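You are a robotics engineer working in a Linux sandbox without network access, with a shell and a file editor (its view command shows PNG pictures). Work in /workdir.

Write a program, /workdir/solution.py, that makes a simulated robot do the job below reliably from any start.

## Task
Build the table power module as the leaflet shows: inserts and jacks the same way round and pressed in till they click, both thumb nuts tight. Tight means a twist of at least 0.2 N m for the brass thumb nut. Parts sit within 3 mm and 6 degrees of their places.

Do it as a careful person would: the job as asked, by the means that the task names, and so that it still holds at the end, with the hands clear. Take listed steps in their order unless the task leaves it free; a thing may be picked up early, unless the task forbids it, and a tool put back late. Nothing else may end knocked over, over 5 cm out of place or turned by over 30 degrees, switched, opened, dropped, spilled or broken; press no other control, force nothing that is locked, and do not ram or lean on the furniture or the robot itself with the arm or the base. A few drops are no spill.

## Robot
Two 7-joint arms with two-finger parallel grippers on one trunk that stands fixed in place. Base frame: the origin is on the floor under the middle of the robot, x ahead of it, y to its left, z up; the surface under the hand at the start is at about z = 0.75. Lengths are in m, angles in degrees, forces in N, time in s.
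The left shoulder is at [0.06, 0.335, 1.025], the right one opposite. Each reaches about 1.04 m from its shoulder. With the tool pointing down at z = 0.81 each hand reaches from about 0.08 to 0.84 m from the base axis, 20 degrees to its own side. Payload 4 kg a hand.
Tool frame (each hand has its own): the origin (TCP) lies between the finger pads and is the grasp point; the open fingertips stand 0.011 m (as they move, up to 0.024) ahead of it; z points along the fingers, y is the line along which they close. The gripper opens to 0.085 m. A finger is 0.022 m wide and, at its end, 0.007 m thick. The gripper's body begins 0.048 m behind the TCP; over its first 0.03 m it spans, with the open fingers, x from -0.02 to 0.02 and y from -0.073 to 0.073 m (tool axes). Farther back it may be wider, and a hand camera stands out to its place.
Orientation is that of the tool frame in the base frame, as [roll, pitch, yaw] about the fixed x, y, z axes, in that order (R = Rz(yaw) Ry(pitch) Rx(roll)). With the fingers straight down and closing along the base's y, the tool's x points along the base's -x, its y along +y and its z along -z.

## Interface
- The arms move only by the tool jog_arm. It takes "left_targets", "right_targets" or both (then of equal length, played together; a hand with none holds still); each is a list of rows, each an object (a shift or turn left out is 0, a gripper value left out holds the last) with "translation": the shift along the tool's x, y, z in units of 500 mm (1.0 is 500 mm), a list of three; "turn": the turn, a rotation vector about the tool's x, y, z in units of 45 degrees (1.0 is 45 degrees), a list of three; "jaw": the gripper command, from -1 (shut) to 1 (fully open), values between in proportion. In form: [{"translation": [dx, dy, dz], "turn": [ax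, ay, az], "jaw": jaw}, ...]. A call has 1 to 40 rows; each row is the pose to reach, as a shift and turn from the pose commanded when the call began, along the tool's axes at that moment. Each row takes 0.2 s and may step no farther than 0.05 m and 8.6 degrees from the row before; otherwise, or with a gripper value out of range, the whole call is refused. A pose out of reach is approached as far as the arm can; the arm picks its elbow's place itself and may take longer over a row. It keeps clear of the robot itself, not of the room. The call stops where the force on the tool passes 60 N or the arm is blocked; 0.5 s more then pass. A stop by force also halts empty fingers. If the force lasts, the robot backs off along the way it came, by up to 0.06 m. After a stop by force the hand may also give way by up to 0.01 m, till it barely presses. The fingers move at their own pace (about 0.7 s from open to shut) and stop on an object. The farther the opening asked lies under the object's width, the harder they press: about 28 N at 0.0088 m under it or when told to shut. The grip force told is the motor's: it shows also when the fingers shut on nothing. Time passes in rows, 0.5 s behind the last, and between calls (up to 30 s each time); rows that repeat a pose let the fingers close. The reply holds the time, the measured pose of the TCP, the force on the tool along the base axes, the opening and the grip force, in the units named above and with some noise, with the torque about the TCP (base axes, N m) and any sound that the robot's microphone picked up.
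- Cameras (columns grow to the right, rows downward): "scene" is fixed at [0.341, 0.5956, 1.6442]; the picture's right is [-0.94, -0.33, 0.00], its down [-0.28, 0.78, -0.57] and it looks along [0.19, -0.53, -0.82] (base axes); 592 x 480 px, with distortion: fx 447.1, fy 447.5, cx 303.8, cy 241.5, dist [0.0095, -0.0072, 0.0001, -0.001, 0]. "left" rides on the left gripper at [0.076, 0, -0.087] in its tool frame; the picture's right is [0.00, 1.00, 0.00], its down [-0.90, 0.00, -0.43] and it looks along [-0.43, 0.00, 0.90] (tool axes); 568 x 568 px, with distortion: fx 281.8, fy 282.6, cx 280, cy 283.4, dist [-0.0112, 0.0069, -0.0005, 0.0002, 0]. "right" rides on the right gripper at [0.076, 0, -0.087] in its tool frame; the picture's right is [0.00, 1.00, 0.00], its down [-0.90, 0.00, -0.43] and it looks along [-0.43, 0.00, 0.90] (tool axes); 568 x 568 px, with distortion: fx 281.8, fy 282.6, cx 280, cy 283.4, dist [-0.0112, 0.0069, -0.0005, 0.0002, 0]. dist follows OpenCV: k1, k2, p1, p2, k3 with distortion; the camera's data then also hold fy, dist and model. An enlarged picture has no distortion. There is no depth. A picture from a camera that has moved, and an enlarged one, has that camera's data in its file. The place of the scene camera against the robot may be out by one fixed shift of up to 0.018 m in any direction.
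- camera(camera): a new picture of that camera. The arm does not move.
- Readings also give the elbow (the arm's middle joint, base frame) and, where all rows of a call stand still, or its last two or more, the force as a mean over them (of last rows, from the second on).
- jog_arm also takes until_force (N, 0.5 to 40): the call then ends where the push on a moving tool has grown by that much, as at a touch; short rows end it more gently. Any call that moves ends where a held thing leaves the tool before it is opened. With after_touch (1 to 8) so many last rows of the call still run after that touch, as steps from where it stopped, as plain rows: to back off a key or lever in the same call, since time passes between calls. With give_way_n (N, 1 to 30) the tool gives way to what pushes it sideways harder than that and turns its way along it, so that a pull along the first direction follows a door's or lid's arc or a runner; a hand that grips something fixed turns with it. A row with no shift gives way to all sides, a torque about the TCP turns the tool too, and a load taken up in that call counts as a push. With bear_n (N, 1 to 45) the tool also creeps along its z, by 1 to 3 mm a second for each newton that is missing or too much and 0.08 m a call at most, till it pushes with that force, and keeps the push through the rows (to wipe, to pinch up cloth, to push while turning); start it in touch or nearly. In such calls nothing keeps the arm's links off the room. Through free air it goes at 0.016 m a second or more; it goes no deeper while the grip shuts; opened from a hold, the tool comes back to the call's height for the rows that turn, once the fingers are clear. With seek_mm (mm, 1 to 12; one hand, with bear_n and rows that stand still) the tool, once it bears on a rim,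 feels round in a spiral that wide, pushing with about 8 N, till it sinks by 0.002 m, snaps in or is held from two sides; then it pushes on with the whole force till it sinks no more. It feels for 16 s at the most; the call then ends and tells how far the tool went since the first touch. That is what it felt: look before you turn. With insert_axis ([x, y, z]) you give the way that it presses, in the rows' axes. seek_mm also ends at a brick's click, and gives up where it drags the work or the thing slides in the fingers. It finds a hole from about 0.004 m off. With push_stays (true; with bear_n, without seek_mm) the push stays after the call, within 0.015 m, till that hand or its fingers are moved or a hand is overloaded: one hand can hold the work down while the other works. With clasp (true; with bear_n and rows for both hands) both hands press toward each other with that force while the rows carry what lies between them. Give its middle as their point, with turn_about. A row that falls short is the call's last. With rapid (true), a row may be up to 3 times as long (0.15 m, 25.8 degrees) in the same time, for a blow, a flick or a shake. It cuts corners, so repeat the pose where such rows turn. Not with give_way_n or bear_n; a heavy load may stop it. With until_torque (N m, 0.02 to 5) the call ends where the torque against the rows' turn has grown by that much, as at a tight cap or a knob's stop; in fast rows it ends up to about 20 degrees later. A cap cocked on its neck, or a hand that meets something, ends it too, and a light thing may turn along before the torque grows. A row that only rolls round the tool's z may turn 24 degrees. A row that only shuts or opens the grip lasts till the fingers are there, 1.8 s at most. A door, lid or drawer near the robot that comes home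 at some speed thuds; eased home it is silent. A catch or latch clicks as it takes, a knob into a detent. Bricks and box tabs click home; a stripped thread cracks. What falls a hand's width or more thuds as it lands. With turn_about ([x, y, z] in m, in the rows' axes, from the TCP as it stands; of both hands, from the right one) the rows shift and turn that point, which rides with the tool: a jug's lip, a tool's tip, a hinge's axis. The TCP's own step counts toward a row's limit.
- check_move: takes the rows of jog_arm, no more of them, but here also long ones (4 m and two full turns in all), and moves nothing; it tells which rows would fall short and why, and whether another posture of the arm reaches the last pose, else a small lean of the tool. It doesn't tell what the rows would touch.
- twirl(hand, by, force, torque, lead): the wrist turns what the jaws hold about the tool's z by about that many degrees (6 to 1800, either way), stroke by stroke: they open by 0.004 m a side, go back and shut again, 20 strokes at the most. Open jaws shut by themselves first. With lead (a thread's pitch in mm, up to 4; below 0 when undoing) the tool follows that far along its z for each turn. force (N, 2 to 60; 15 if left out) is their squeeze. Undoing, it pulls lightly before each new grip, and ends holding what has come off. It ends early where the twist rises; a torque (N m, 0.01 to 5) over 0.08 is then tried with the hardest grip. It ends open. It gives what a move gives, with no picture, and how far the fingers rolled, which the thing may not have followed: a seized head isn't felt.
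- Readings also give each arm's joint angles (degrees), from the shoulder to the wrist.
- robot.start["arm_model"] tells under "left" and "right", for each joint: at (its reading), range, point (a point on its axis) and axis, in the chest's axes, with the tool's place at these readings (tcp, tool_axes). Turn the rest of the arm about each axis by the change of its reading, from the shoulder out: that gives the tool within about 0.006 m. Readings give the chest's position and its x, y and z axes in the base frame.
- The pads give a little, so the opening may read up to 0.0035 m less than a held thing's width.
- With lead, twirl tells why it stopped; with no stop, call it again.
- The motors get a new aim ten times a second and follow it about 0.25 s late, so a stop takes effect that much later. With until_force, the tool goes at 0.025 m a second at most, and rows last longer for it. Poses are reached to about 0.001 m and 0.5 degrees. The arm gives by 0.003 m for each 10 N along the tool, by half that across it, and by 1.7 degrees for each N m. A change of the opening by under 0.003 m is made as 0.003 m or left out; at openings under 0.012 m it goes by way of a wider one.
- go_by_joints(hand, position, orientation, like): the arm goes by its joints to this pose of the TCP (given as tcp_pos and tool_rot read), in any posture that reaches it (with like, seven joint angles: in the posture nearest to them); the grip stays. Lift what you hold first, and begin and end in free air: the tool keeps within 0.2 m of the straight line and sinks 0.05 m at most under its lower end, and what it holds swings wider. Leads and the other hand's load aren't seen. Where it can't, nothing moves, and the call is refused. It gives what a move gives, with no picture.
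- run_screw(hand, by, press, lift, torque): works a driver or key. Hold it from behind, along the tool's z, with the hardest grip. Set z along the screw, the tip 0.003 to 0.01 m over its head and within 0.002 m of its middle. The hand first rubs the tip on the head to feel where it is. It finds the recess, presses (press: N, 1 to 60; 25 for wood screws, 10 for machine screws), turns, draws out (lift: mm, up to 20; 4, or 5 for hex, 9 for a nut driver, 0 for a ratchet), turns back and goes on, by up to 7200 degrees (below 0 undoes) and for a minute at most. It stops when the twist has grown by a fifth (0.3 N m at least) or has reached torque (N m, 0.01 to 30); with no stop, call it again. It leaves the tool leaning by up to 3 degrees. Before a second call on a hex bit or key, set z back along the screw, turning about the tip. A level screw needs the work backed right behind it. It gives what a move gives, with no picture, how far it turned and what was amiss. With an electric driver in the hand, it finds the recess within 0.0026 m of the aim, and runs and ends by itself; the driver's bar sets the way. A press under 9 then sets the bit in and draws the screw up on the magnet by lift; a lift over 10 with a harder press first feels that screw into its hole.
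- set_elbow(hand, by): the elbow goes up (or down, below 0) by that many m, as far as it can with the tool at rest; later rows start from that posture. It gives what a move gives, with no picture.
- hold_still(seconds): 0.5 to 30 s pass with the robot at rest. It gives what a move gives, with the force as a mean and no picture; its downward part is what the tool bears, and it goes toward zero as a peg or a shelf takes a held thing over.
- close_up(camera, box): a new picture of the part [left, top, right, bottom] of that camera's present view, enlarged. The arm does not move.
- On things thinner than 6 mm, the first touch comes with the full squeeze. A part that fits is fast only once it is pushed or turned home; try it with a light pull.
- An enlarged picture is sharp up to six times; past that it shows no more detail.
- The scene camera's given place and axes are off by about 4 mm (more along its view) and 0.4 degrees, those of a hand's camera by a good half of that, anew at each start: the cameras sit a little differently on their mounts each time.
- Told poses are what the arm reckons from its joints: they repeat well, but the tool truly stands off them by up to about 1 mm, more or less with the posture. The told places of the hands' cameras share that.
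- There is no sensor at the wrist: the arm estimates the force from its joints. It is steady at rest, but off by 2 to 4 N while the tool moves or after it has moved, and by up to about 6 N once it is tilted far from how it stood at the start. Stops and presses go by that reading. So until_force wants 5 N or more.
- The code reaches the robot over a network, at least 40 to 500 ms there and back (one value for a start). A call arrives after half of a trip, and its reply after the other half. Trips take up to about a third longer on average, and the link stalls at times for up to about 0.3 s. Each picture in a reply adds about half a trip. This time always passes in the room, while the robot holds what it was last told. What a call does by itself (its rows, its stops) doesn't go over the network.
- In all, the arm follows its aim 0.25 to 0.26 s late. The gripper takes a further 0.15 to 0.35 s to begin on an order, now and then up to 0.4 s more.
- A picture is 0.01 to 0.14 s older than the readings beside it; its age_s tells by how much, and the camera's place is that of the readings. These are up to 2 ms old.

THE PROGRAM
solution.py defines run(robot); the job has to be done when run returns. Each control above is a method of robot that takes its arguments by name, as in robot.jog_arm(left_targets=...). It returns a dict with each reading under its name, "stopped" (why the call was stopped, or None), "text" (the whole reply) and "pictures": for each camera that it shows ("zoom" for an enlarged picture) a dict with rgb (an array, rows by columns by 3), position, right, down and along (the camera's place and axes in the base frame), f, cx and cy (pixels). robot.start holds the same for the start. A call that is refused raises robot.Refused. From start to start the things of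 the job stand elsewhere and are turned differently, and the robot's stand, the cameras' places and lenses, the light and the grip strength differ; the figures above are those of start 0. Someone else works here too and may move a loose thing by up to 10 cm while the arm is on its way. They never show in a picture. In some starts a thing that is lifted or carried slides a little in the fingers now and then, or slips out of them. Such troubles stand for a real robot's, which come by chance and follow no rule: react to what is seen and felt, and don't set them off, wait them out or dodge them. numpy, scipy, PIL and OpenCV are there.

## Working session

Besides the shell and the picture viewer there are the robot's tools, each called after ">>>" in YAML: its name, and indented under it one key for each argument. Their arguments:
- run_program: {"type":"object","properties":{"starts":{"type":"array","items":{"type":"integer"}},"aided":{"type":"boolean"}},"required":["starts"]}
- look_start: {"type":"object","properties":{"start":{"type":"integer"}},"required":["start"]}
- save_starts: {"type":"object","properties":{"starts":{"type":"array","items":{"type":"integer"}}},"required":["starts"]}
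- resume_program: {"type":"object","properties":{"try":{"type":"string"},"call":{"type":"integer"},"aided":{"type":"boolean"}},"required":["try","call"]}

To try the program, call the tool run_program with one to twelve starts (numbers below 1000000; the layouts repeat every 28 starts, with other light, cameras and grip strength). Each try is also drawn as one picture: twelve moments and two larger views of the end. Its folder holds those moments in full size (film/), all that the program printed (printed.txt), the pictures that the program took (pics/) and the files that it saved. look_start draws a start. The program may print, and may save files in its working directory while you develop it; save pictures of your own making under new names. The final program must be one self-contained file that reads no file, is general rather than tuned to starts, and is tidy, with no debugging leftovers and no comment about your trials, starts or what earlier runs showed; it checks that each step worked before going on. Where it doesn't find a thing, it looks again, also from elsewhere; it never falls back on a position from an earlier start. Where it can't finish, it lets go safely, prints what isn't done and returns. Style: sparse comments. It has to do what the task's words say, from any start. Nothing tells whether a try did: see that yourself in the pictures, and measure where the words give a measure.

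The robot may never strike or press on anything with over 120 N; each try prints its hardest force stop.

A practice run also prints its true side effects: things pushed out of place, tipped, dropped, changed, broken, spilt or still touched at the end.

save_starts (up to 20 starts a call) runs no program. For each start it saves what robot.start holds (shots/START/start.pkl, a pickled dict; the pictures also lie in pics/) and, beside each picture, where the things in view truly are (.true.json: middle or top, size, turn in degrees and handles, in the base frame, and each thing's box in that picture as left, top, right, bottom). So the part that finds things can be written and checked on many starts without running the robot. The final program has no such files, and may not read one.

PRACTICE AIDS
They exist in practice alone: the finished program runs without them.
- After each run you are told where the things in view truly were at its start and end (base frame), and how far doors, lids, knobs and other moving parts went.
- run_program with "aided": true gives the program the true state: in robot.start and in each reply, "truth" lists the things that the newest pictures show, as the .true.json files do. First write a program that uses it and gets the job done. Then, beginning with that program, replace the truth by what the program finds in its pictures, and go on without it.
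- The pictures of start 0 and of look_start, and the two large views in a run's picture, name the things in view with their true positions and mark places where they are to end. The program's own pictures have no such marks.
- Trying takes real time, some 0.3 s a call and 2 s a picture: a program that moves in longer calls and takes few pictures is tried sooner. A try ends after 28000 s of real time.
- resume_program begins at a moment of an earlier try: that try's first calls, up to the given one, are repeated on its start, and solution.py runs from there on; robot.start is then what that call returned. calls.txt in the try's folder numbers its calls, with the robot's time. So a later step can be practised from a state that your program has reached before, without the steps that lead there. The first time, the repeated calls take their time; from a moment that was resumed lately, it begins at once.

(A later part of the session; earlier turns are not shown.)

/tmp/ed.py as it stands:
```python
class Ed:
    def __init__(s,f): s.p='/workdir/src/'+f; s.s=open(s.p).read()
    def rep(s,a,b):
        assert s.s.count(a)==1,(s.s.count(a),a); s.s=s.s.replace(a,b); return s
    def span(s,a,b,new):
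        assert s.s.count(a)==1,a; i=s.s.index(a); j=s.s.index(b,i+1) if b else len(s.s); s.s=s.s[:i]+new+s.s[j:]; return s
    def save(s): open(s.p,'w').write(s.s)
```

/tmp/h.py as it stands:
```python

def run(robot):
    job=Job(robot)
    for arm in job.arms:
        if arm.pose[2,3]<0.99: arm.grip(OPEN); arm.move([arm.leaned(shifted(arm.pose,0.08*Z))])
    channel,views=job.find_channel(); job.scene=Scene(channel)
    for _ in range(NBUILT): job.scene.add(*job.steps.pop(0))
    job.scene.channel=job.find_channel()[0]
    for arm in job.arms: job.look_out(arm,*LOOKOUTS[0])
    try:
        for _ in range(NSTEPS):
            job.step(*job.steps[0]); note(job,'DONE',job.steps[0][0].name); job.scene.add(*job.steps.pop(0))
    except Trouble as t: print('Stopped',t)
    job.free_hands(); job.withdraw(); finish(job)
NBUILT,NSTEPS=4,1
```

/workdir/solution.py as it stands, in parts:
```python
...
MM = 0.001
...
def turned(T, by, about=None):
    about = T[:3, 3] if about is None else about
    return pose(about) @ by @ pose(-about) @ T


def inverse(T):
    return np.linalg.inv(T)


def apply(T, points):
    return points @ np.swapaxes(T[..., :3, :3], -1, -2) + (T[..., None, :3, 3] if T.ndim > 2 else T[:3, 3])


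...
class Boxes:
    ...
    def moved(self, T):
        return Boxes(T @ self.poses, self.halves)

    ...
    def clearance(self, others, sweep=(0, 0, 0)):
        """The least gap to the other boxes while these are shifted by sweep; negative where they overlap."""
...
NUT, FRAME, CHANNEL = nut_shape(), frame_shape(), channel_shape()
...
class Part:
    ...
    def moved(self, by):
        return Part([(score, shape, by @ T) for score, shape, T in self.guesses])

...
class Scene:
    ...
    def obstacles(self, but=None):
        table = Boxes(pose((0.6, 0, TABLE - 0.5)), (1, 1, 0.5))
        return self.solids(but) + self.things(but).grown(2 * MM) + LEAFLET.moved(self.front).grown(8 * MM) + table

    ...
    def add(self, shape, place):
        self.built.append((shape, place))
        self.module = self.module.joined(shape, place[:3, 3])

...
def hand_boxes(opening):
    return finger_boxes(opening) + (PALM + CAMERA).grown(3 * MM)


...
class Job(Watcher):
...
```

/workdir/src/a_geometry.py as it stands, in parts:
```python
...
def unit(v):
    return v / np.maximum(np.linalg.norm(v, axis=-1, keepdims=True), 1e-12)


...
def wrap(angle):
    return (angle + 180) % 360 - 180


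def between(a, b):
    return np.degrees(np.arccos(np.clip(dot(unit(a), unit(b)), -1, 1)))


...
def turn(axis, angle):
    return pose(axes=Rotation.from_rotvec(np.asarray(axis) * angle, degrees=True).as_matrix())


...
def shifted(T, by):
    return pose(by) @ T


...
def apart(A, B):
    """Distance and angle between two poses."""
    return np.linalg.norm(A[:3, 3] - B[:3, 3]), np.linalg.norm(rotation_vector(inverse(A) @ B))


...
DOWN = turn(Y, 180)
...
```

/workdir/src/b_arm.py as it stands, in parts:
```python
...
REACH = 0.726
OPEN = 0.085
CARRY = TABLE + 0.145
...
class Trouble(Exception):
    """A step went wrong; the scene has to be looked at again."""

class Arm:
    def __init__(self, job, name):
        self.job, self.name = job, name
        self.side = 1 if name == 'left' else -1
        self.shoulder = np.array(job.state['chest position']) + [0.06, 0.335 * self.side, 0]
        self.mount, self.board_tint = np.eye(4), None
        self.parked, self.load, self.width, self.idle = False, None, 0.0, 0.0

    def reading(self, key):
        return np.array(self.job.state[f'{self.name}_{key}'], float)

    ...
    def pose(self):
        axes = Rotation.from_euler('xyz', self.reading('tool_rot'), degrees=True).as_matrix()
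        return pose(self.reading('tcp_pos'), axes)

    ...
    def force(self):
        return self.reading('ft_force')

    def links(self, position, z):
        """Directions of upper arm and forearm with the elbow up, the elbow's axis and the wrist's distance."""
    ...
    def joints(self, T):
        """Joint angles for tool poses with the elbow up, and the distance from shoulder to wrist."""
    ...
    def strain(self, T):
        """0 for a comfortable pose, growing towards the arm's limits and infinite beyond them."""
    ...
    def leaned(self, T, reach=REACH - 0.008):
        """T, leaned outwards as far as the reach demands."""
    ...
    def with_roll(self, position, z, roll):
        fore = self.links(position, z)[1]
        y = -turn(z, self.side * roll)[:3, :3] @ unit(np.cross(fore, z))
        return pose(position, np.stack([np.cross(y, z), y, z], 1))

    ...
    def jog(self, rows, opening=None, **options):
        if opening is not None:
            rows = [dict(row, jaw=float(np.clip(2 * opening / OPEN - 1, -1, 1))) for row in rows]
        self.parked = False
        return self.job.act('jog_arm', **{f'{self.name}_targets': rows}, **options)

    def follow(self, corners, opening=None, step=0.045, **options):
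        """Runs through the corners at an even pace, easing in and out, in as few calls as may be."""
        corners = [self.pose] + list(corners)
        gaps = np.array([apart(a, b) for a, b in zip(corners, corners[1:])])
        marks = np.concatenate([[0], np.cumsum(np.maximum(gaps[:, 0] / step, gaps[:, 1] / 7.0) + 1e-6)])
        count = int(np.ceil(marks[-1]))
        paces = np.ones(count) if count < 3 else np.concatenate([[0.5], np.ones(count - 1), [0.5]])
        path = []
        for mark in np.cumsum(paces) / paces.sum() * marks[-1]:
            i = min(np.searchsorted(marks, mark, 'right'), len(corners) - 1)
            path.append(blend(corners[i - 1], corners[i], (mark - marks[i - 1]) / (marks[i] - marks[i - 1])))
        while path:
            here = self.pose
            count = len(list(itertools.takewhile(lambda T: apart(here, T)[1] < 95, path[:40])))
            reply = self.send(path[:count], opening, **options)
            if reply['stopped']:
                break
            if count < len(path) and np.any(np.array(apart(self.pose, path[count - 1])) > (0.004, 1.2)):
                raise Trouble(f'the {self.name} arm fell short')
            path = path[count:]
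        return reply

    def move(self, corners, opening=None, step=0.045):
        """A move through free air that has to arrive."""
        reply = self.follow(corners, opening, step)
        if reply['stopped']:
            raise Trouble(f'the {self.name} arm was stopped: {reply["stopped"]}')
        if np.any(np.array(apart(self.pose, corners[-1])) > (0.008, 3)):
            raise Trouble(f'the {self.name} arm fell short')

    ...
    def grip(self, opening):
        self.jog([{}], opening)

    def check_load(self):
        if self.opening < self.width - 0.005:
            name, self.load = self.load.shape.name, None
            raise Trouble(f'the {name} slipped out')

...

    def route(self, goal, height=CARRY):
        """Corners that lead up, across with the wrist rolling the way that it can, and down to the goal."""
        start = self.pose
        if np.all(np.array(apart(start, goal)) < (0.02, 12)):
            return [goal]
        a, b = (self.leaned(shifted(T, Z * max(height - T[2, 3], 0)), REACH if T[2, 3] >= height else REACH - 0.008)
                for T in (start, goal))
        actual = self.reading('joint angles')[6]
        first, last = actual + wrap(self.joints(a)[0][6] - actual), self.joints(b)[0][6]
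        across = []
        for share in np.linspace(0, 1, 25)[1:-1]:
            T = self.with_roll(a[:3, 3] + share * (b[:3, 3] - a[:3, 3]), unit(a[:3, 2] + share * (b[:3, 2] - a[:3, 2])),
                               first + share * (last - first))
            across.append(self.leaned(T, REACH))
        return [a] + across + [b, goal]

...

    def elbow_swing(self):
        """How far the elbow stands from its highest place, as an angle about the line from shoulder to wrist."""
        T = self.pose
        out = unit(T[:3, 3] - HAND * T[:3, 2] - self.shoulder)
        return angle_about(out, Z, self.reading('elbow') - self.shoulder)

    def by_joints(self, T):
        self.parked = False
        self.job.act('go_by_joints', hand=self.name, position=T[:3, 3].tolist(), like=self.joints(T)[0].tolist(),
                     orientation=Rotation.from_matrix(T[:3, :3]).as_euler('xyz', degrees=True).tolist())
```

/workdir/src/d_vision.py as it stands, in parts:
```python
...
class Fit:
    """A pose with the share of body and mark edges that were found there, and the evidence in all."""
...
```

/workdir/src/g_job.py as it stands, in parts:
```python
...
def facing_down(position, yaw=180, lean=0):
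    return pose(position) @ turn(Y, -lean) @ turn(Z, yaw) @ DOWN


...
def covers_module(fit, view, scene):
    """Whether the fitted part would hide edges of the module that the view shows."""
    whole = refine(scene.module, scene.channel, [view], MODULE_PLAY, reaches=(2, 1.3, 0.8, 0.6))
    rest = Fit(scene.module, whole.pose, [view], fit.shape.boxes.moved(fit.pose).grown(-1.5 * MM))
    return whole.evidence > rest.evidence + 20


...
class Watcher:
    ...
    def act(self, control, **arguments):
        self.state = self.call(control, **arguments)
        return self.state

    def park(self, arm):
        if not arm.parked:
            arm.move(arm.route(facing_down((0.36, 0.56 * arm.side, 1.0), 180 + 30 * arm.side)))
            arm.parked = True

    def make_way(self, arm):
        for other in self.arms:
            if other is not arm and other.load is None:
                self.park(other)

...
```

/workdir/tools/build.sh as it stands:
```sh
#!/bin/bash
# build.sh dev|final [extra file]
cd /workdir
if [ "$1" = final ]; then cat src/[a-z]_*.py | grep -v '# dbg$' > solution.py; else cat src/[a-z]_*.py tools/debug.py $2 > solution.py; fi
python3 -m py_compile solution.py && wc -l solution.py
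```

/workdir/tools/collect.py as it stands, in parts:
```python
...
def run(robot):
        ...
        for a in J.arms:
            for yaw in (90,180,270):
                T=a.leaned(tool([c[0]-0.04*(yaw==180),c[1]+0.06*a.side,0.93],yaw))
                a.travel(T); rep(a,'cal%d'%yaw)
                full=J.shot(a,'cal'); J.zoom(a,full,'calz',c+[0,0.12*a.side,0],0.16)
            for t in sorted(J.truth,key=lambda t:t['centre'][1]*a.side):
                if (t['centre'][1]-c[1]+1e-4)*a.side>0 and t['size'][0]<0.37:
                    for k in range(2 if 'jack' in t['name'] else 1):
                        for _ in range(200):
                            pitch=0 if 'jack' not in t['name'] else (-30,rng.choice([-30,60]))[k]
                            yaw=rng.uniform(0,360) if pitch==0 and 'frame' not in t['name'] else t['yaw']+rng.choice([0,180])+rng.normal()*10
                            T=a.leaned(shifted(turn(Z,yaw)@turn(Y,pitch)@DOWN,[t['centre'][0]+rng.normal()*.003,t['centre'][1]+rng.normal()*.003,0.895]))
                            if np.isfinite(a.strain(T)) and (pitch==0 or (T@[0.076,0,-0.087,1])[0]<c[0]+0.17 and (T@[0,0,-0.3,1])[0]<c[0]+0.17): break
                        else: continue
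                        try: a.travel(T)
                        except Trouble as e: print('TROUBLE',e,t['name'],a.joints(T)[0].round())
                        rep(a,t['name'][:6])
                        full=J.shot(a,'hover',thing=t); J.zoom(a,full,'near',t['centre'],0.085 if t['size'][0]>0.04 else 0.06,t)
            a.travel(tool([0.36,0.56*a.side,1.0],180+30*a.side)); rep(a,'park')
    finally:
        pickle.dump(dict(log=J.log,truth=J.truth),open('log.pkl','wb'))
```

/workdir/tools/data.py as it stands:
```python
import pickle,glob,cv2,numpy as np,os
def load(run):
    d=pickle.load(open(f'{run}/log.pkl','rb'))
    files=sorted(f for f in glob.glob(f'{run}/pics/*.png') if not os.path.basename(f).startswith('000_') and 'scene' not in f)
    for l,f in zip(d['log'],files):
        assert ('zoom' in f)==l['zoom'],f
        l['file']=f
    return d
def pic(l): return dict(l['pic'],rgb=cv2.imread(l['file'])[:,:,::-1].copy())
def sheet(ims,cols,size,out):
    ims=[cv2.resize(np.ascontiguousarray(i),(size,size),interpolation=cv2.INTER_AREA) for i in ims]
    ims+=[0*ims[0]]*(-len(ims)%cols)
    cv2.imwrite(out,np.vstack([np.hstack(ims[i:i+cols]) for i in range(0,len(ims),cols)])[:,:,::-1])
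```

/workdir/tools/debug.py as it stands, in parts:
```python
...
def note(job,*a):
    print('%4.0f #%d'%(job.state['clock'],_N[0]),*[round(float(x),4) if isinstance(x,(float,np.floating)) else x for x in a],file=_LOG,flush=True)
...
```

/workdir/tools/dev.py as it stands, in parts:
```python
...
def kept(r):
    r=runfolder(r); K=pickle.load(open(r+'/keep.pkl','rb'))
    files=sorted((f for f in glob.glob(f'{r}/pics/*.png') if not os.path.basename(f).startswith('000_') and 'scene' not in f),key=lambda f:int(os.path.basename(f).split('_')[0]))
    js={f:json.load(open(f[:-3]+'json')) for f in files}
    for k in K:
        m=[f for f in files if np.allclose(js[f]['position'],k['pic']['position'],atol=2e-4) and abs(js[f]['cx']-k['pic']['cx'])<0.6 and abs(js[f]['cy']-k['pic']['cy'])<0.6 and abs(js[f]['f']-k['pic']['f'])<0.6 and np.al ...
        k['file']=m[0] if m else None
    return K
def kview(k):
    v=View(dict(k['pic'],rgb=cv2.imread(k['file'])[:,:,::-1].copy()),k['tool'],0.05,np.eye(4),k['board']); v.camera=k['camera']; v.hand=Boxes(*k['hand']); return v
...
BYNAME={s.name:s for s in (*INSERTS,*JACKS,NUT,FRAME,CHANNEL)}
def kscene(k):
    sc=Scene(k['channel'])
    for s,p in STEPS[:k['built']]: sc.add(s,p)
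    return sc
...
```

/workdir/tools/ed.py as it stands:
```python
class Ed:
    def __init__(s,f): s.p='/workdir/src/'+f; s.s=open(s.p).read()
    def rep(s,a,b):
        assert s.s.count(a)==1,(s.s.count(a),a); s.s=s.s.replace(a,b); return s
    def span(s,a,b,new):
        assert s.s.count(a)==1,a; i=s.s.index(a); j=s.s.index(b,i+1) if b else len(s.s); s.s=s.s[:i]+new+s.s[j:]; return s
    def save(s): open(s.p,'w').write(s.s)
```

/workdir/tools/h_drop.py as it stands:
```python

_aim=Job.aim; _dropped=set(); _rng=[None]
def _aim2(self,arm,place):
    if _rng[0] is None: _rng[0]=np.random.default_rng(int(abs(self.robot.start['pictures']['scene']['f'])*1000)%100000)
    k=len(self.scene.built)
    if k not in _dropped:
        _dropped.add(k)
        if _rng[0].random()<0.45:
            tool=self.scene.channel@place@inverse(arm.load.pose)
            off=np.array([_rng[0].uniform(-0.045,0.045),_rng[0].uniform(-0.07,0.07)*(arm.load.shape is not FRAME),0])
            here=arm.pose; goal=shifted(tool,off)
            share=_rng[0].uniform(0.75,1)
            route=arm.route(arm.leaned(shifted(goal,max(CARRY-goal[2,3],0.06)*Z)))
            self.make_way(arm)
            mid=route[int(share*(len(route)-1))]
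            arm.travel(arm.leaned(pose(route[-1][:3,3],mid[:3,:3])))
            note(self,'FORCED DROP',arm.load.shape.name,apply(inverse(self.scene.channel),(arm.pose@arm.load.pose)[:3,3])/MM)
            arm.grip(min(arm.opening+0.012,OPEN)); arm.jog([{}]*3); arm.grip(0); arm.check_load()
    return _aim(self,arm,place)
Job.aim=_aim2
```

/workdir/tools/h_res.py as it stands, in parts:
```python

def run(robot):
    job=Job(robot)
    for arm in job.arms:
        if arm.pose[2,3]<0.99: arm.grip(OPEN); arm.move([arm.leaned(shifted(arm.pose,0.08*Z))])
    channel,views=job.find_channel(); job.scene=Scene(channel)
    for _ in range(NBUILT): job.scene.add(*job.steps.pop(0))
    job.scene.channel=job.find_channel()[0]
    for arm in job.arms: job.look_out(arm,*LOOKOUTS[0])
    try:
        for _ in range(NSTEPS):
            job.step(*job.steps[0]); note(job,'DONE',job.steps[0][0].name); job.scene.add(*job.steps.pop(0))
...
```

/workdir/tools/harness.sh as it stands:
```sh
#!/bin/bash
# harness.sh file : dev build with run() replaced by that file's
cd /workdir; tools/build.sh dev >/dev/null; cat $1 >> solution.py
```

```bash
cd /workdir && r=$(ls -d runs/* | tail -1); echo $r; grep -vE "register|held \[|jack|nut" $r/log.txt | sed -E 's/ +/ /g' | cut -c1-140 | head -50; (cat tools/h_res.py; echo "NBUILT,NSTEPS=4,1") > /tmp/h.py; tools/harness.sh /tmp/h.py
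```

```text
runs/027_start262
 398 #6 channel [656.83 -50.52 796. ] [-0. 0. -0.3] 0.4172
 401 #10 channel [656.32 -48.32 796. ] [-0. -0. -0.2] 0.5633
 407 #13 frame [518.11 -85.43 764.36] [-0.27 0.5 14.46] 0.88 697
 407 #15 overturned False [np.float64(0.98), np.float64(0.01)]
 436 #31 examine data insert [662.42 -72.04 834.99] tilt 103 body 0.86 mark 0.00 ev 78 1.0
 436 #31 rejected
 436 #32 examine data insert [ 671.43 -114.44 851.84] tilt 89 body 0.83 mark 0.00 ev 69 0.3441
 436 #32 rejected
 436 #33 examine data insert [ 667.19 -190.59 818.5 ] tilt 90 body 0.85 mark 0.00 ev 76 1.0
 436 #33 is data insert [4, 4, 4]
 446 #35 > set_elbow ['right hand out of reach, approached as far as the arm can: row 1']
 449 #37 examine data insert [ 670.77 -191.66 813.63] tilt 89 body 0.95 mark 0.00 ev 84 1.0
 449 #37 is data insert [5, 4, 4]
 449 #38 examine data insert [ 641.63 -278.15 789.16] tilt 93 body 0.52 mark 0.00 ev 11 None
 449 #38 rejected
 449 #39 examine data insert [ 599.74 -262.16 798.12] tilt 119 body 0.47 mark 0.00 ev 5 None
 449 #39 rejected
 449 #39 other view data insert True
 465 #43 > set_elbow ['right hand out of reach, approached as far as the arm can: row 1']
 468 #45 examine data insert [ 671.74 -192.3 818.89] tilt 91 body 0.77 mark 0.70 ev 90 0.7915
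 468 #45 is data insert [34, 8, 3]
 476 #48 examine data insert [ 672.81 -190.07 818.5 ] tilt 90 body 0.92 mark 0.76 ev 128 0.4601
 476 #48 plan data insert right [381.32 140. 769. ] tilts 45 45 cost 12.5 0.013 [ -7. 48. 0. 95. -71. 44. -54.]
 485 #51 grip 0.0448 0.045 [0.01 0.11 0.76] 30.8
 489 #53 > jog_arm ['right hand out of reach, approached as far as the arm can: row 7 (row 7: joint 6, 7 at its end (1 is at the shoulder); 
 492 #53 TROUBLE the right arm fell short
 503 #58 > jog_arm ['right hand out of reach, approached as far as the arm can: row 10 (row 10: joint 7 at its end (1 is at the shoulder); s
 506 #58 FREE the right arm fell short
 506 #59 > jog_arm ['right hand out of reach, approached as far as the arm can: row 3 (row 3: joint 7 at its end (1 is at the shoulder); sho
 513 #63 > set_elbow ['right hand out of reach, approached as far as the arm can: row 1']
 531 #70 > set_elbow ['right hand out of reach, approached as far as the arm can: row 1']
 534 #72 examine data insert [662.93 -71.86 834.71] tilt 77 body 0.85 mark 0.00 ev 75 1.0
 534 #72 rejected
 534 #73 examine data insert [ 650.1 -115.08 837.88] tilt 90 body 0.71 mark 0.00 ev 51 0.2939
 534 #73 rejected
 534 #74 examine data insert [ 660.41 -169.72 786.89] tilt 98 body 0.75 mark 0.00 ev 58 0.8023
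 534 #74 rejected
 534 #75 examine data insert [ 661.81 -185.41 844.89] tilt 91 body 0.65 mark 0.00 ev 46 1.0
 534 #75 rejected
 558 #79 examine data insert [660.53 -27.97 830.8 ] tilt 167 body 0.83 mark 0.00 ev 78 0.9797
 558 #79 is data insert [-4, -4, -4]
 562 #82 examine data insert [671.3 -18.38 836.89] tilt 88 body 0.73 mark 0.00 ev 54 0.9991
 562 #82 rejected
 574 #87 > set_elbow ['right hand out of reach, approached as far as the arm can: row 1']
 584 #92 examine data insert [660.64 -26.75 828.77] tilt 74 body 0.82 mark 0.00 ev 70 0.9882
 584 #92 is data insert [7, 7, 7]
 596 #95 > set_elbow ['right hand out of reach, approached as far as the arm can: row 1']
 597 #97 examine data insert [661.47 -20.98 826.79] tilt 90 body 0.67 mark 0.00 ev 35 0.9999
 597 #97 rejected
 605 #100 > set_elbow ['right hand out of reach, approached as far as the arm can: row 1']
```

>>> resume_program:
  try: "025_start264"
  call: 215

```text
start 264: the program ran to its end; ended at 689 s after 82 calls; force stops 0; side effects: none; picture: runs/028_start264/film.png
truly, at the start (base frame, m): face frame middle [0.542, 0.1, 0.764], turned -90.0 degrees; switch insert middle [0.592, -0.313, 0.775], turned -27.0 degrees; socket insert middle [0.647, 0.34, 0.777], turned -10.0 degrees; socket insert middle [0.525, 0.475, 0.777], turned -91.0 degrees; socket insert middle [0.592, 0.412, 0.777], turned -26.0 degrees; charger insert middle [0.503, 0.397, 0.777], turned 99.0 degrees; data insert middle [0.542, -0.143, 0.777], turned -108.0 degrees; yellow data jack middle [0.52, -0.268, 0.765], turned 116.0 degrees; green data jack middle [0.671, -0.135, 0.765], turned -88.0 degrees; brass thumb nut middle [0.782, 0.192, 0.765], turned 0.0 degrees; brass thumb nut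 middle [0.717, -0.294, 0.765], turned -46.0 degrees; power module channel middle [0.657, 0.109, 0.791], turned -90.0 degrees; green work board middle [0.647, 0.1, 0.754], turned -90.0 degrees
truly, at the end (base frame, m): face frame middle [0.542, 0.1, 0.764], turned -90.0 degrees; switch insert middle [0.657, 0.22, 0.789], turned -90.0 degrees; socket insert middle [0.657, 0.172, 0.789], turned -90.0 degrees; socket insert middle [0.657, 0.076, 0.789], turned -90.0 degrees; socket insert middle [0.657, 0.124, 0.789], turned -90.0 degrees; charger insert middle [0.657, 0.028, 0.789], turned -90.0 degrees; data insert middle [0.542, -0.143, 0.777], turned -108.0 degrees; yellow data jack middle [0.52, -0.268, 0.765], turned 107.0 degrees; green data jack middle [0.671, -0.135, 0.765], turned -76.0 degrees; brass thumb nut middle [0.783, 0.192, 0.765], turned -1.0 degrees; brass thumb nut middle [0.717, -0.294, 0.765], turned -46.0 degrees; power module channel middle [0.657, 0.109, 0.791], turned -90.0 degrees; green work board middle [0.647, 0.1, 0.754], turned -90.0 degrees; power module leaflet middle [0.907, 0.1, 0.883], turned -90.0 degrees
```

```bash
cd /workdir; r=$(ls -d runs/* | tail -1); echo $r; grep -vE "register|held \[|jack|nut" $r/log.txt | sed -E 's/ +/ /g' | cut -c1-140 | head -50
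```

```text
runs/028_start264
 523 #6 channel [659.21 98.12 796. ] [ 0. -0. -0.31] 0.4491
 527 #10 channel [659.09 97.53 796. ] [ 0. -0. -0.3] 0.5541
 534 #13 frame [542.68 98.25 764. ] [-0. 0. -0.34] 0.88 765
 534 #15 overturned False [np.float64(0.58), np.float64(0.05)]
 534 #16 examine charger insert [659.12 -20.25 814.47] tilt 130 body 0.92 mark 0.00 ev 101 1.0
 534 #16 is charger insert [-4, -4, -4]
 534 #18 examine data insert [ 553.53 -123.05 790.58] tilt 41 body 0.85 mark 0.00 ev 37 0.7518
 534 #18 is data insert [13, 13, 13]
 559 #27 examine charger insert [655.6 -17.42 816.18] tilt 129 body 0.80 mark 0.00 ev 69 1.0
 559 #27 is charger insert [5, 4, 4]
 559 #28 other view charger insert True
 575 #32 examine charger insert [656.29 -17.24 816.43] tilt 128 body 0.86 mark 0.00 ev 85 1.0
 575 #32 is charger insert [5, 3, 3]
 591 #38 examine charger insert [656.6 -14.78 815.17] tilt 129 body 0.98 mark 0.00 ev 95 1.0
 591 #38 is charger insert [5, 2, 2]
 591 #38 plan charger insert right [434.1 70. 772.5] tilts 40 20 cost 21.2 0.013 [ 46. 56. 0. 71. 50. 56. 124.]
 603 #41 grip 0.0452 0.045 [-0.16 -1.44 -0.01] 25.6
 608 #44 > jog_arm ["stopped in row 9 (right hand): the force on the tool changed by as much as was asked; the commanded pose now lies on th
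 611 #45 > jog_arm ["stopped in row 2 (right hand): the force on the tool changed by as much as was asked; the commanded pose now lies on th
 613 #45 put [434.15 70.28 776.72] [0.06 0.28 4.22] [ 0.5 -0.5 3.3]
 619 #50 examine charger insert [433.18 71.63 772.5 ] tilt 90 body 0.78 mark 0.99 ev 126 0.9688
 619 #50 plan charger insert right [434.1 140. 769. ] tilts 40 50 cost 12.3 0.013 [69. 55. 0. 85. 48. 59. 48.]
 630 #53 grip 0.0452 0.045 [ 0.74 -0.73 -0.53] 26.1
 634 #55 > set_elbow ['right hand out of reach, approached as far as the arm can: row 1']
 642 #58 put [433.51 139.92 769.27] [-0.59 -0.08 0.27] [-1.1 -1.2 2.4]
 650 #64 examine charger insert [432.71 137.66 769. ] tilt 0 body 0.86 mark 1.00 ev 152 0.8551
 650 #64 plan charger insert right final tilts 0 0 cost 2.0 0.013 [52. 53. 0. 69. 0. 58. 8.]
 659 #67 grip 0.0449 0.045 [ 0.76 -0.56 -0.77] 25.2
 666 #70 > set_elbow ['right hand out of reach, approached as far as the arm can: row 1']
 675 #75 lowered [0.06 0.27 1.07] [-0. 0.1 -0.22] [-0.1 0.5 2.2]
 675 #76 > jog_arm ['heard: snap']
 677 #76 pressed [657.1 29.4 820.8] [-7.6 -5.1 27.6] 1
 683 #79 DONE charger insert
 689 #82 END cpu 34
```

```bash
cd /workdir && r=runs/027_start262; sed -E 's/ +/ /g' $r/all.txt | awk '$1>=46 && $1<=63' | cut -c1-100; grep -E "TROUBLE|plan |jog_arm \['(right|left)" $r/log.txt | sed -E 's/ +/ /g' | cut -c1-150 | sed -n 6,24p;  cat > /tmp/t3.py <<'E'
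exec(open('/workdir/tools/dev.py').read())
import re
for l in open('runs/027_start262/all.txt'):
    n=int(l.split()[0])
    if 46<=n<=60:
        v=[np.array([float(x) for x in g.split()]) for g in re.findall(r'\[([^\]]*)\]',l)]
        class J: state={'chest position':[0,0,1.0248],'right_tcp_pos':v[0]/1000,'right_tool_rot':v[1]}
        a=Arm(J,'right'); print(n,a.joints(a.pose)[0].round(),a.pose[:3,2])
E
python3 /tmp/t3.py; python3 -c "
import pickle,glob
s=pickle.load(open(glob.glob('/workdir/shots/*/start.pkl')[0],'rb')); m=s['arm_model']['right']
print([j['range'] for j in (m['joints'] if isinstance(m,dict) and 'joints' in m else m)])"
```

```text
46 475.9 r 8 [ 664.1 -200. 931.7] [-178.2 40.9 -117.5] F [3. 1.6 0.4] T [-0.22 0.03 0.26] 0.058
49 479.7 r 1 [ 663.4 -207.9 893. ] [-179.8 44.8 -118. ] F [2.3 0.4 0.7] T [-0.03 0.06 0.37] 0.058
50 483.0 r 13 {'until_force': 8} [ 664.1 -206.4 837.1] [ 179.8 45.2 -118.9] F [0.9 2.2 1.8] T [-0.44
51 485.1 r 1 [ 663.9 -206.3 837. ] [ 179.7 45.2 -118.9] F [0.8 1.8 2.2] T [-0.42 -0.11 0.15] 0.0448
52 488.8 r 15 [533.6 -56.6 895.1] [141.1 13.4 141.9] F [ 2.1 -0.2 0.7] T [0.14 0.06 0.26] 0.0448
53 491.5 r 13 [511.6 -30.5 894.4] [140.5 -12.6 105.4] F [ 3. -1.8 1.2] T [0.12 0.22 0.23] 0.0448
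54 492.5 r 1 [512. -30.5 894.9] [140.5 -12.6 105.5] F [ 3.1 -1.8 1.3] T [0.11 0.23 0.24] 0.0448
55 496.1 r 14 [494.7 -7.7 894.8] [ 162.2 33.2 -169.1] F [ 2.4 0.8 -0.9] T [0.06 0.09 0.02] 0.0448
56 499.6 r 13 [477.5 12.8 894.6] [-149.8 18.8 -66.1] F [ 2.7 -0.5 0.4] T [0.16 0. 0.34] 0.0448
57 503.0 r 13 [439.6 63. 895.1] [-147.6 -13.3 18.4] F [ 1. -0.1 0. ] T [ 0.04 -0.1 0.24] 0.0448
58 506.0 r 14 [405.1 103.6 894.5] [-161. -37.1 82.2] F [ 2. -0.3 -1.8] T [ 0.28 -0.08 0.25] 0.0448
59 507.3 r 26 {'until_force': 8} [405.5 103.9 887.4] [-161. -37. 82.1] F [ 0.8 0.3 -1.1] T [-0.02 -0
60 508.6 r 1 [405.5 104. 887.7] [-161. -37.1 82.2] F [ 0.6 0.1 -0.7] T [ 0. -0.19 0.11] 0.052
61 509.7 r 2 [417.8 104.3 936.4] [-161. -37. 82.2] F [1.3 0.7 1.4] T [-0.31 -0.25 0.21] 0.052
62 513.4 r 15 [ 586.3 -279.4 1119.8] [179.9 -9.1 -0.3] F [ 0.3 -0.9 -1.5] T [ 0.13 -0.14 -0.04] 0.08
63 516.6 r 0 [ 586.4 -278.8 1118.9] [179.9 -9. -0.1] F [ 2.4 0.1 -0.5] T [-0.11 0.14 0.21] 0.0853
 724 #147 > jog_arm ['right hand out of reach, approached as far as the arm can: row 8 (row 8: joint 7 at its end (1 is at the shoulder); short by 0.0
 728 #147 TROUBLE the right arm fell short
 811 #176 > jog_arm ['right hand out of reach, approached as far as the arm can: row 8 (row 8: joint 7 at its end (1 is at the shoulder); short by 0.0
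 814 #176 TROUBLE the right arm fell short
 814 #177 > jog_arm ['right hand out of reach, approached as far as the arm can: row 1 (row 1: joint 7 at its end (1 is at the shoulder); short by 0.0
 816 #177 TROUBLE the right arm fell short
 816 #178 > jog_arm ['right hand out of reach, approached as far as the arm can: row 1 (row 1: joint 7 at its end (1 is at the shoulder); short by 0.0
 818 #178 TROUBLE the right arm fell short
 818 #179 > jog_arm ['right hand out of reach, approached as far as the arm can: row 1 (row 1: joint 7 at its end (1 is at the shoulder); short by 0.0
 820 #179 TROUBLE the right arm fell short
 820 #180 > jog_arm ['right hand out of reach, approached as far as the arm can: row 1 (row 1: joint 7 at its end (1 is at the shoulder); short by 0.0
 822 #180 TROUBLE the right arm fell short
 822 #181 > jog_arm ['right hand out of reach, approached as far as the arm can: row 1 (row 1: joint 7 at its end (1 is at the shoulder); short by 0.0
 824 #181 TROUBLE the right arm fell short
46 [ -5.  37.   0.  91. -55.  46. -76.] [ 0.33  0.57 -0.76]
49 [ -7.  42.   0.  93. -64.  47. -64.] [ 0.33  0.62 -0.71]
50 [ -7.  48.   0.  95. -72.  44. -54.] [ 0.34  0.62 -0.7 ]
51 [ -7.  48.   0.  95. -71.  44. -54.] [ 0.34  0.62 -0.7 ]
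52 [  27.   27.    0.  123. -151.   12.  -91.] [ 0.53  0.38 -0.76]
53 [ 36.  26.   0. 124. 161.  12. -95.] [ 0.57  0.33 -0.75]
54 [ 36.  26.   0. 124. 162.  12. -96.] [ 0.57  0.33 -0.75]
55 [  35.   26.    0.  120. -131.    5.  -69.] [ 0.45  0.4  -0.8 ]
56 [ 34.  26.   0. 118. -77.  11. -31.] [ 0.35  0.46 -0.82]
57 [ 31.  32.   0. 105. -56.  36.  36.] [ 0.02  0.57 -0.82]
58 [ 31.  39.   0.  96. -55.  53.  95.] [-0.25  0.61 -0.75]
59 [ 31.  40.   0.  96. -55.  52.  96.] [-0.24  0.61 -0.76]
60 [ 31.  40.   0.  96. -55.  52.  96.] [-0.25  0.61 -0.75]Traceback (most recent call last):
  File "<string>", line 4, in <module>
    print([j['range'] for j in (m['joints'] if isinstance(m,dict) and 'joints' in m else m)])
           ~^^^^^^^^^
TypeError: string indices must be integers, not 'str'
```

```bash
cd /workdir && python3 - <<'E'
exec(open('/workdir/tools/ed.py').read())
Ed('b_arm.py').rep('''class Arm:
''','''class Short(Trouble):
    """An arm did not get as far as it was sent."""


class Arm:
''').rep("""                raise Trouble(f'the {self.name} arm fell short')
            path""","""                raise Short(f'the {self.name} arm fell short')
            path""").rep("""            raise Trouble(f'the {self.name} arm fell short')

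""","""            raise Short(f'the {self.name} arm fell short')

""").span("    def route(self","    def elbow_swing",'''    def bend(self, position, z):
        """The direction in which the wrist bends while the forearm is not rolled."""
        _, fore, hinge, _ = self.links(position, z)
        return np.cross(hinge, fore)

    def route(self, goal, height):
        """Corners that lead up, across with the wrist bent and rolling the way that it can, and down to the goal."""
        start = self.pose
        if np.all(np.array(apart(start, goal)) < (0.02, 12)):
            return [goal]
        a, b = (self.leaned(shifted(T, Z * max(height - T[2, 3], 0)), REACH if T[2, 3] >= height else REACH - 0.008)
                for T in (start, goal))
        actual = self.reading('joint angles')[6]
        rolls = actual + wrap(self.joints(a)[0][6] - actual), self.joints(b)[0][6]
        bends = [T[:3, 2] @ self.bend(T[:3, 3], T[:3, 2]) for T in (a, b)]
        across = []
        for share in np.linspace(0, 1, 25)[1:-1]:
            mix = np.array([1 - share, share])
            position, z = mix @ [a[:3, 3], b[:3, 3]], unit(mix @ [a[:3, 2], b[:3, 2]])
            while z @ self.bend(position, z) < min(mix @ bends + 1.2 * mix.prod(), 0.55):
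                z = unit(z + 0.005 * self.bend(position, z))
            across.append(self.leaned(self.with_roll(position, z, mix @ rolls), REACH))
        return [a] + across + [b, goal]

    def go(self, goal, opening=None, height=CARRY):
        """Follows the route; where a joint runs out on it, goes round by the joints, higher up."""
        try:
            self.move(self.route(goal, height), opening)
        except Short:
            note(self.job, 'BY JOINTS')  # dbg
            self.follow([shifted(self.pose, 0.08 * Z)])
            self.by_joints(self.leaned(shifted(goal, max(height + 0.08 - goal[2, 3], 0) * Z)))
            self.move([goal], opening)

    def travel(self, goal, opening=None, height=CARRY):
        self.job.make_way(self)
        self.go(goal, opening, height)
        if abs(self.elbow_swing()) > 35:
            self.job.act('set_elbow', hand=self.name, by=0.3)
        self.idle = self.force[2]

''').save()
Ed('g_job.py').rep("arm.move(arm.route(facing_down((0.36, 0.56 * arm.side, 1.0), 180 + 30 * arm.side)))","arm.go(facing_down((0.36, 0.56 * arm.side, 1.0), 180 + 30 * arm.side))") \
.rep("MODULE_PLAY, reaches=(2, 1.3, 0.8, 0.6))","MODULE_PLAY, reaches=(5, 3, 2, 1.3, 0.8, 0.6))").save()
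E
sed -i 's/route=arm.route(\(.*\))$/route=arm.route(\1,CARRY)/' tools/h_drop.py; grep -n "route=" tools/h_drop.py
cat > /tmp/t3.py <<'E'
exec(open('/workdir/tools/dev.py').read())
class J: state={'chest position':[0,0,1.0248]}
def setp(a,T):
    J.state[a.name+'_tcp_pos']=T[:3,3]; J.state[a.name+'_tool_rot']=Rotation.from_matrix(T[:3,:3]).as_euler('xyz',degrees=True); J.state[a.name+'_joint angles']=a.joints(T)[0]
a=Arm(J,'right'); rng=np.random.default_rng(0); res=[]
def rnd():
    while 1:
        T=pose((rng.uniform(.33,.8),rng.uniform(-.45,.2),rng.choice([.8,.895])))@turn(turn(Z,rng.uniform(0,360))[:3,0],rng.choice([0,20,45,55]))@turn(Z,rng.uniform(0,360))@DOWN
        if np.isfinite(a.strain(T)) and np.isfinite(a.strain(shifted(T,.045*Z))) and a.strain(T)<0.8: return T
t0=time.time()
for i in range(400):
    A,B=rnd(),rnd(); setp(a,A); R=np.array(a.route(B,CARRY)); q,sp=a.joints(R)
    res.append((q[:,5].min(),min(q[0,5],q[-1,5]),q[:,5].max(),np.abs(q[:,4]).max(),np.abs(q[:,6]).max(),np.abs(np.diff(q[:-1,4])).max(),between(R[:,:3,2],-Z).max(),sp.min(),np.abs(np.diff(R[:-1,:3,2],axis=0)).max()*57))
res=np.array(res); print(time.time()-t0); print(np.percentile(res,[0,1,5,50,95,99,100],axis=0))
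for r,cs in(('027_start262',(31,32,33,37,45,48,79,92)),('028_start264',(16,27,32,38))):
  for k in kept(r):
    if k['call'] in cs and 'insert' in k['shape']: print(k['call'],covers_module(Fit(BYNAME[k['shape']],k['T'],[]),kview(k),kscene(k)),end='; ')
E
python3 /tmp/t3.py
```

```text
13:            route=arm.route(arm.leaned(shifted(goal,max(CARRY-goal[2,3],0.06)*Z)),CARRY)
9.595641136169434
[[ 23.22  23.22  40.33   0.    10.85   0.     0.     0.34   0.  ]
 [ 24.37  24.37  43.85   0.    15.11   0.     0.     0.35   0.  ]
 [ 30.52  30.79  52.22   0.    33.81   0.     0.     0.37   0.  ]
 [ 50.88  52.84  79.4   29.09 113.17   1.64  45.     0.5    1.66]
 [ 76.61  80.59 106.73  84.26 154.49   8.14  55.     0.63   3.92]
 [ 92.78  92.79 112.19  97.17 158.02  10.87  55.     0.66   5.17]
 [100.81 100.81 118.13 104.14 164.54  14.35  55.     0.69   6.53]]
31 True; 32 True; 33 False; 37 False; 45 False; 48 False; 79 True; 92 True; 16 False; 27 False; 32 False; 38 False; 
```

```bash
cd /workdir && python3 - <<'E'
exec(open('/workdir/tools/ed.py').read())
Ed('b_arm.py').rep("""            while z @ self.bend(position, z) < min(mix @ bends + 1.2 * mix.prod(), 0.55):
                z = unit(z + 0.005 * self.bend(position, z))
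""","""            for _ in range(200):
                bend = self.bend(position, z)
                if z @ bend >= min(mix @ bends + 1.2 * mix.prod(), 0.55):
                    break
                z = unit(z + 0.005 * bend)
""").save()
E
cat > tools/h_drop.py <<'E'

_aim=Job.aim; _dropped=set(); _rng=[None]
def _aim2(self,arm,place):
    if _rng[0] is None: _rng[0]=np.random.default_rng(int(abs(self.robot.start['pictures']['scene']['f'])*1000)%100000)
    k=len(self.scene.built); R=_rng[0]; sh=arm.load.shape
    if k not in _dropped:
        _dropped.add(k)
        if R.random()<(0.9 if sh is NUT else 0.6 if sh is FRAME else 0.35):
            tool=self.scene.channel@place@inverse(arm.load.pose)
            off=np.array([R.uniform(-0.035,0.035),R.uniform(-0.05,0.05)*(sh is not FRAME),0])
            goal=shifted(tool,off); goal=arm.leaned(shifted(goal,max(CARRY-goal[2,3],0.06)*Z))
            for _ in range(30):
                g=turned(goal,turn(turn(Z,R.uniform(0,360))[:3,0],R.uniform(25,50) if sh is NUT else 0)@turn(Z,R.uniform(-25,25)*(0.4 if sh is FRAME else 1)))
                if np.isfinite(arm.strain(g)) and hand_boxes(0.05).moved(g).clearance(self.scene.obstacles())>0.01: goal=g; break
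            arm.travel(goal)
            note(self,'FORCED DROP',sh.name,apply(inverse(self.scene.channel),(arm.pose@arm.load.pose)[:3,3])/MM)
            arm.grip(min(arm.opening+0.012,OPEN)); arm.jog([{}]*3); arm.grip(0); arm.check_load()
    return _aim(self,arm,place)
Job.aim=_aim2
E
tools/harness.sh tools/h_drop.py; python3 -m py_compile solution.py
```

```text
(no output)
```

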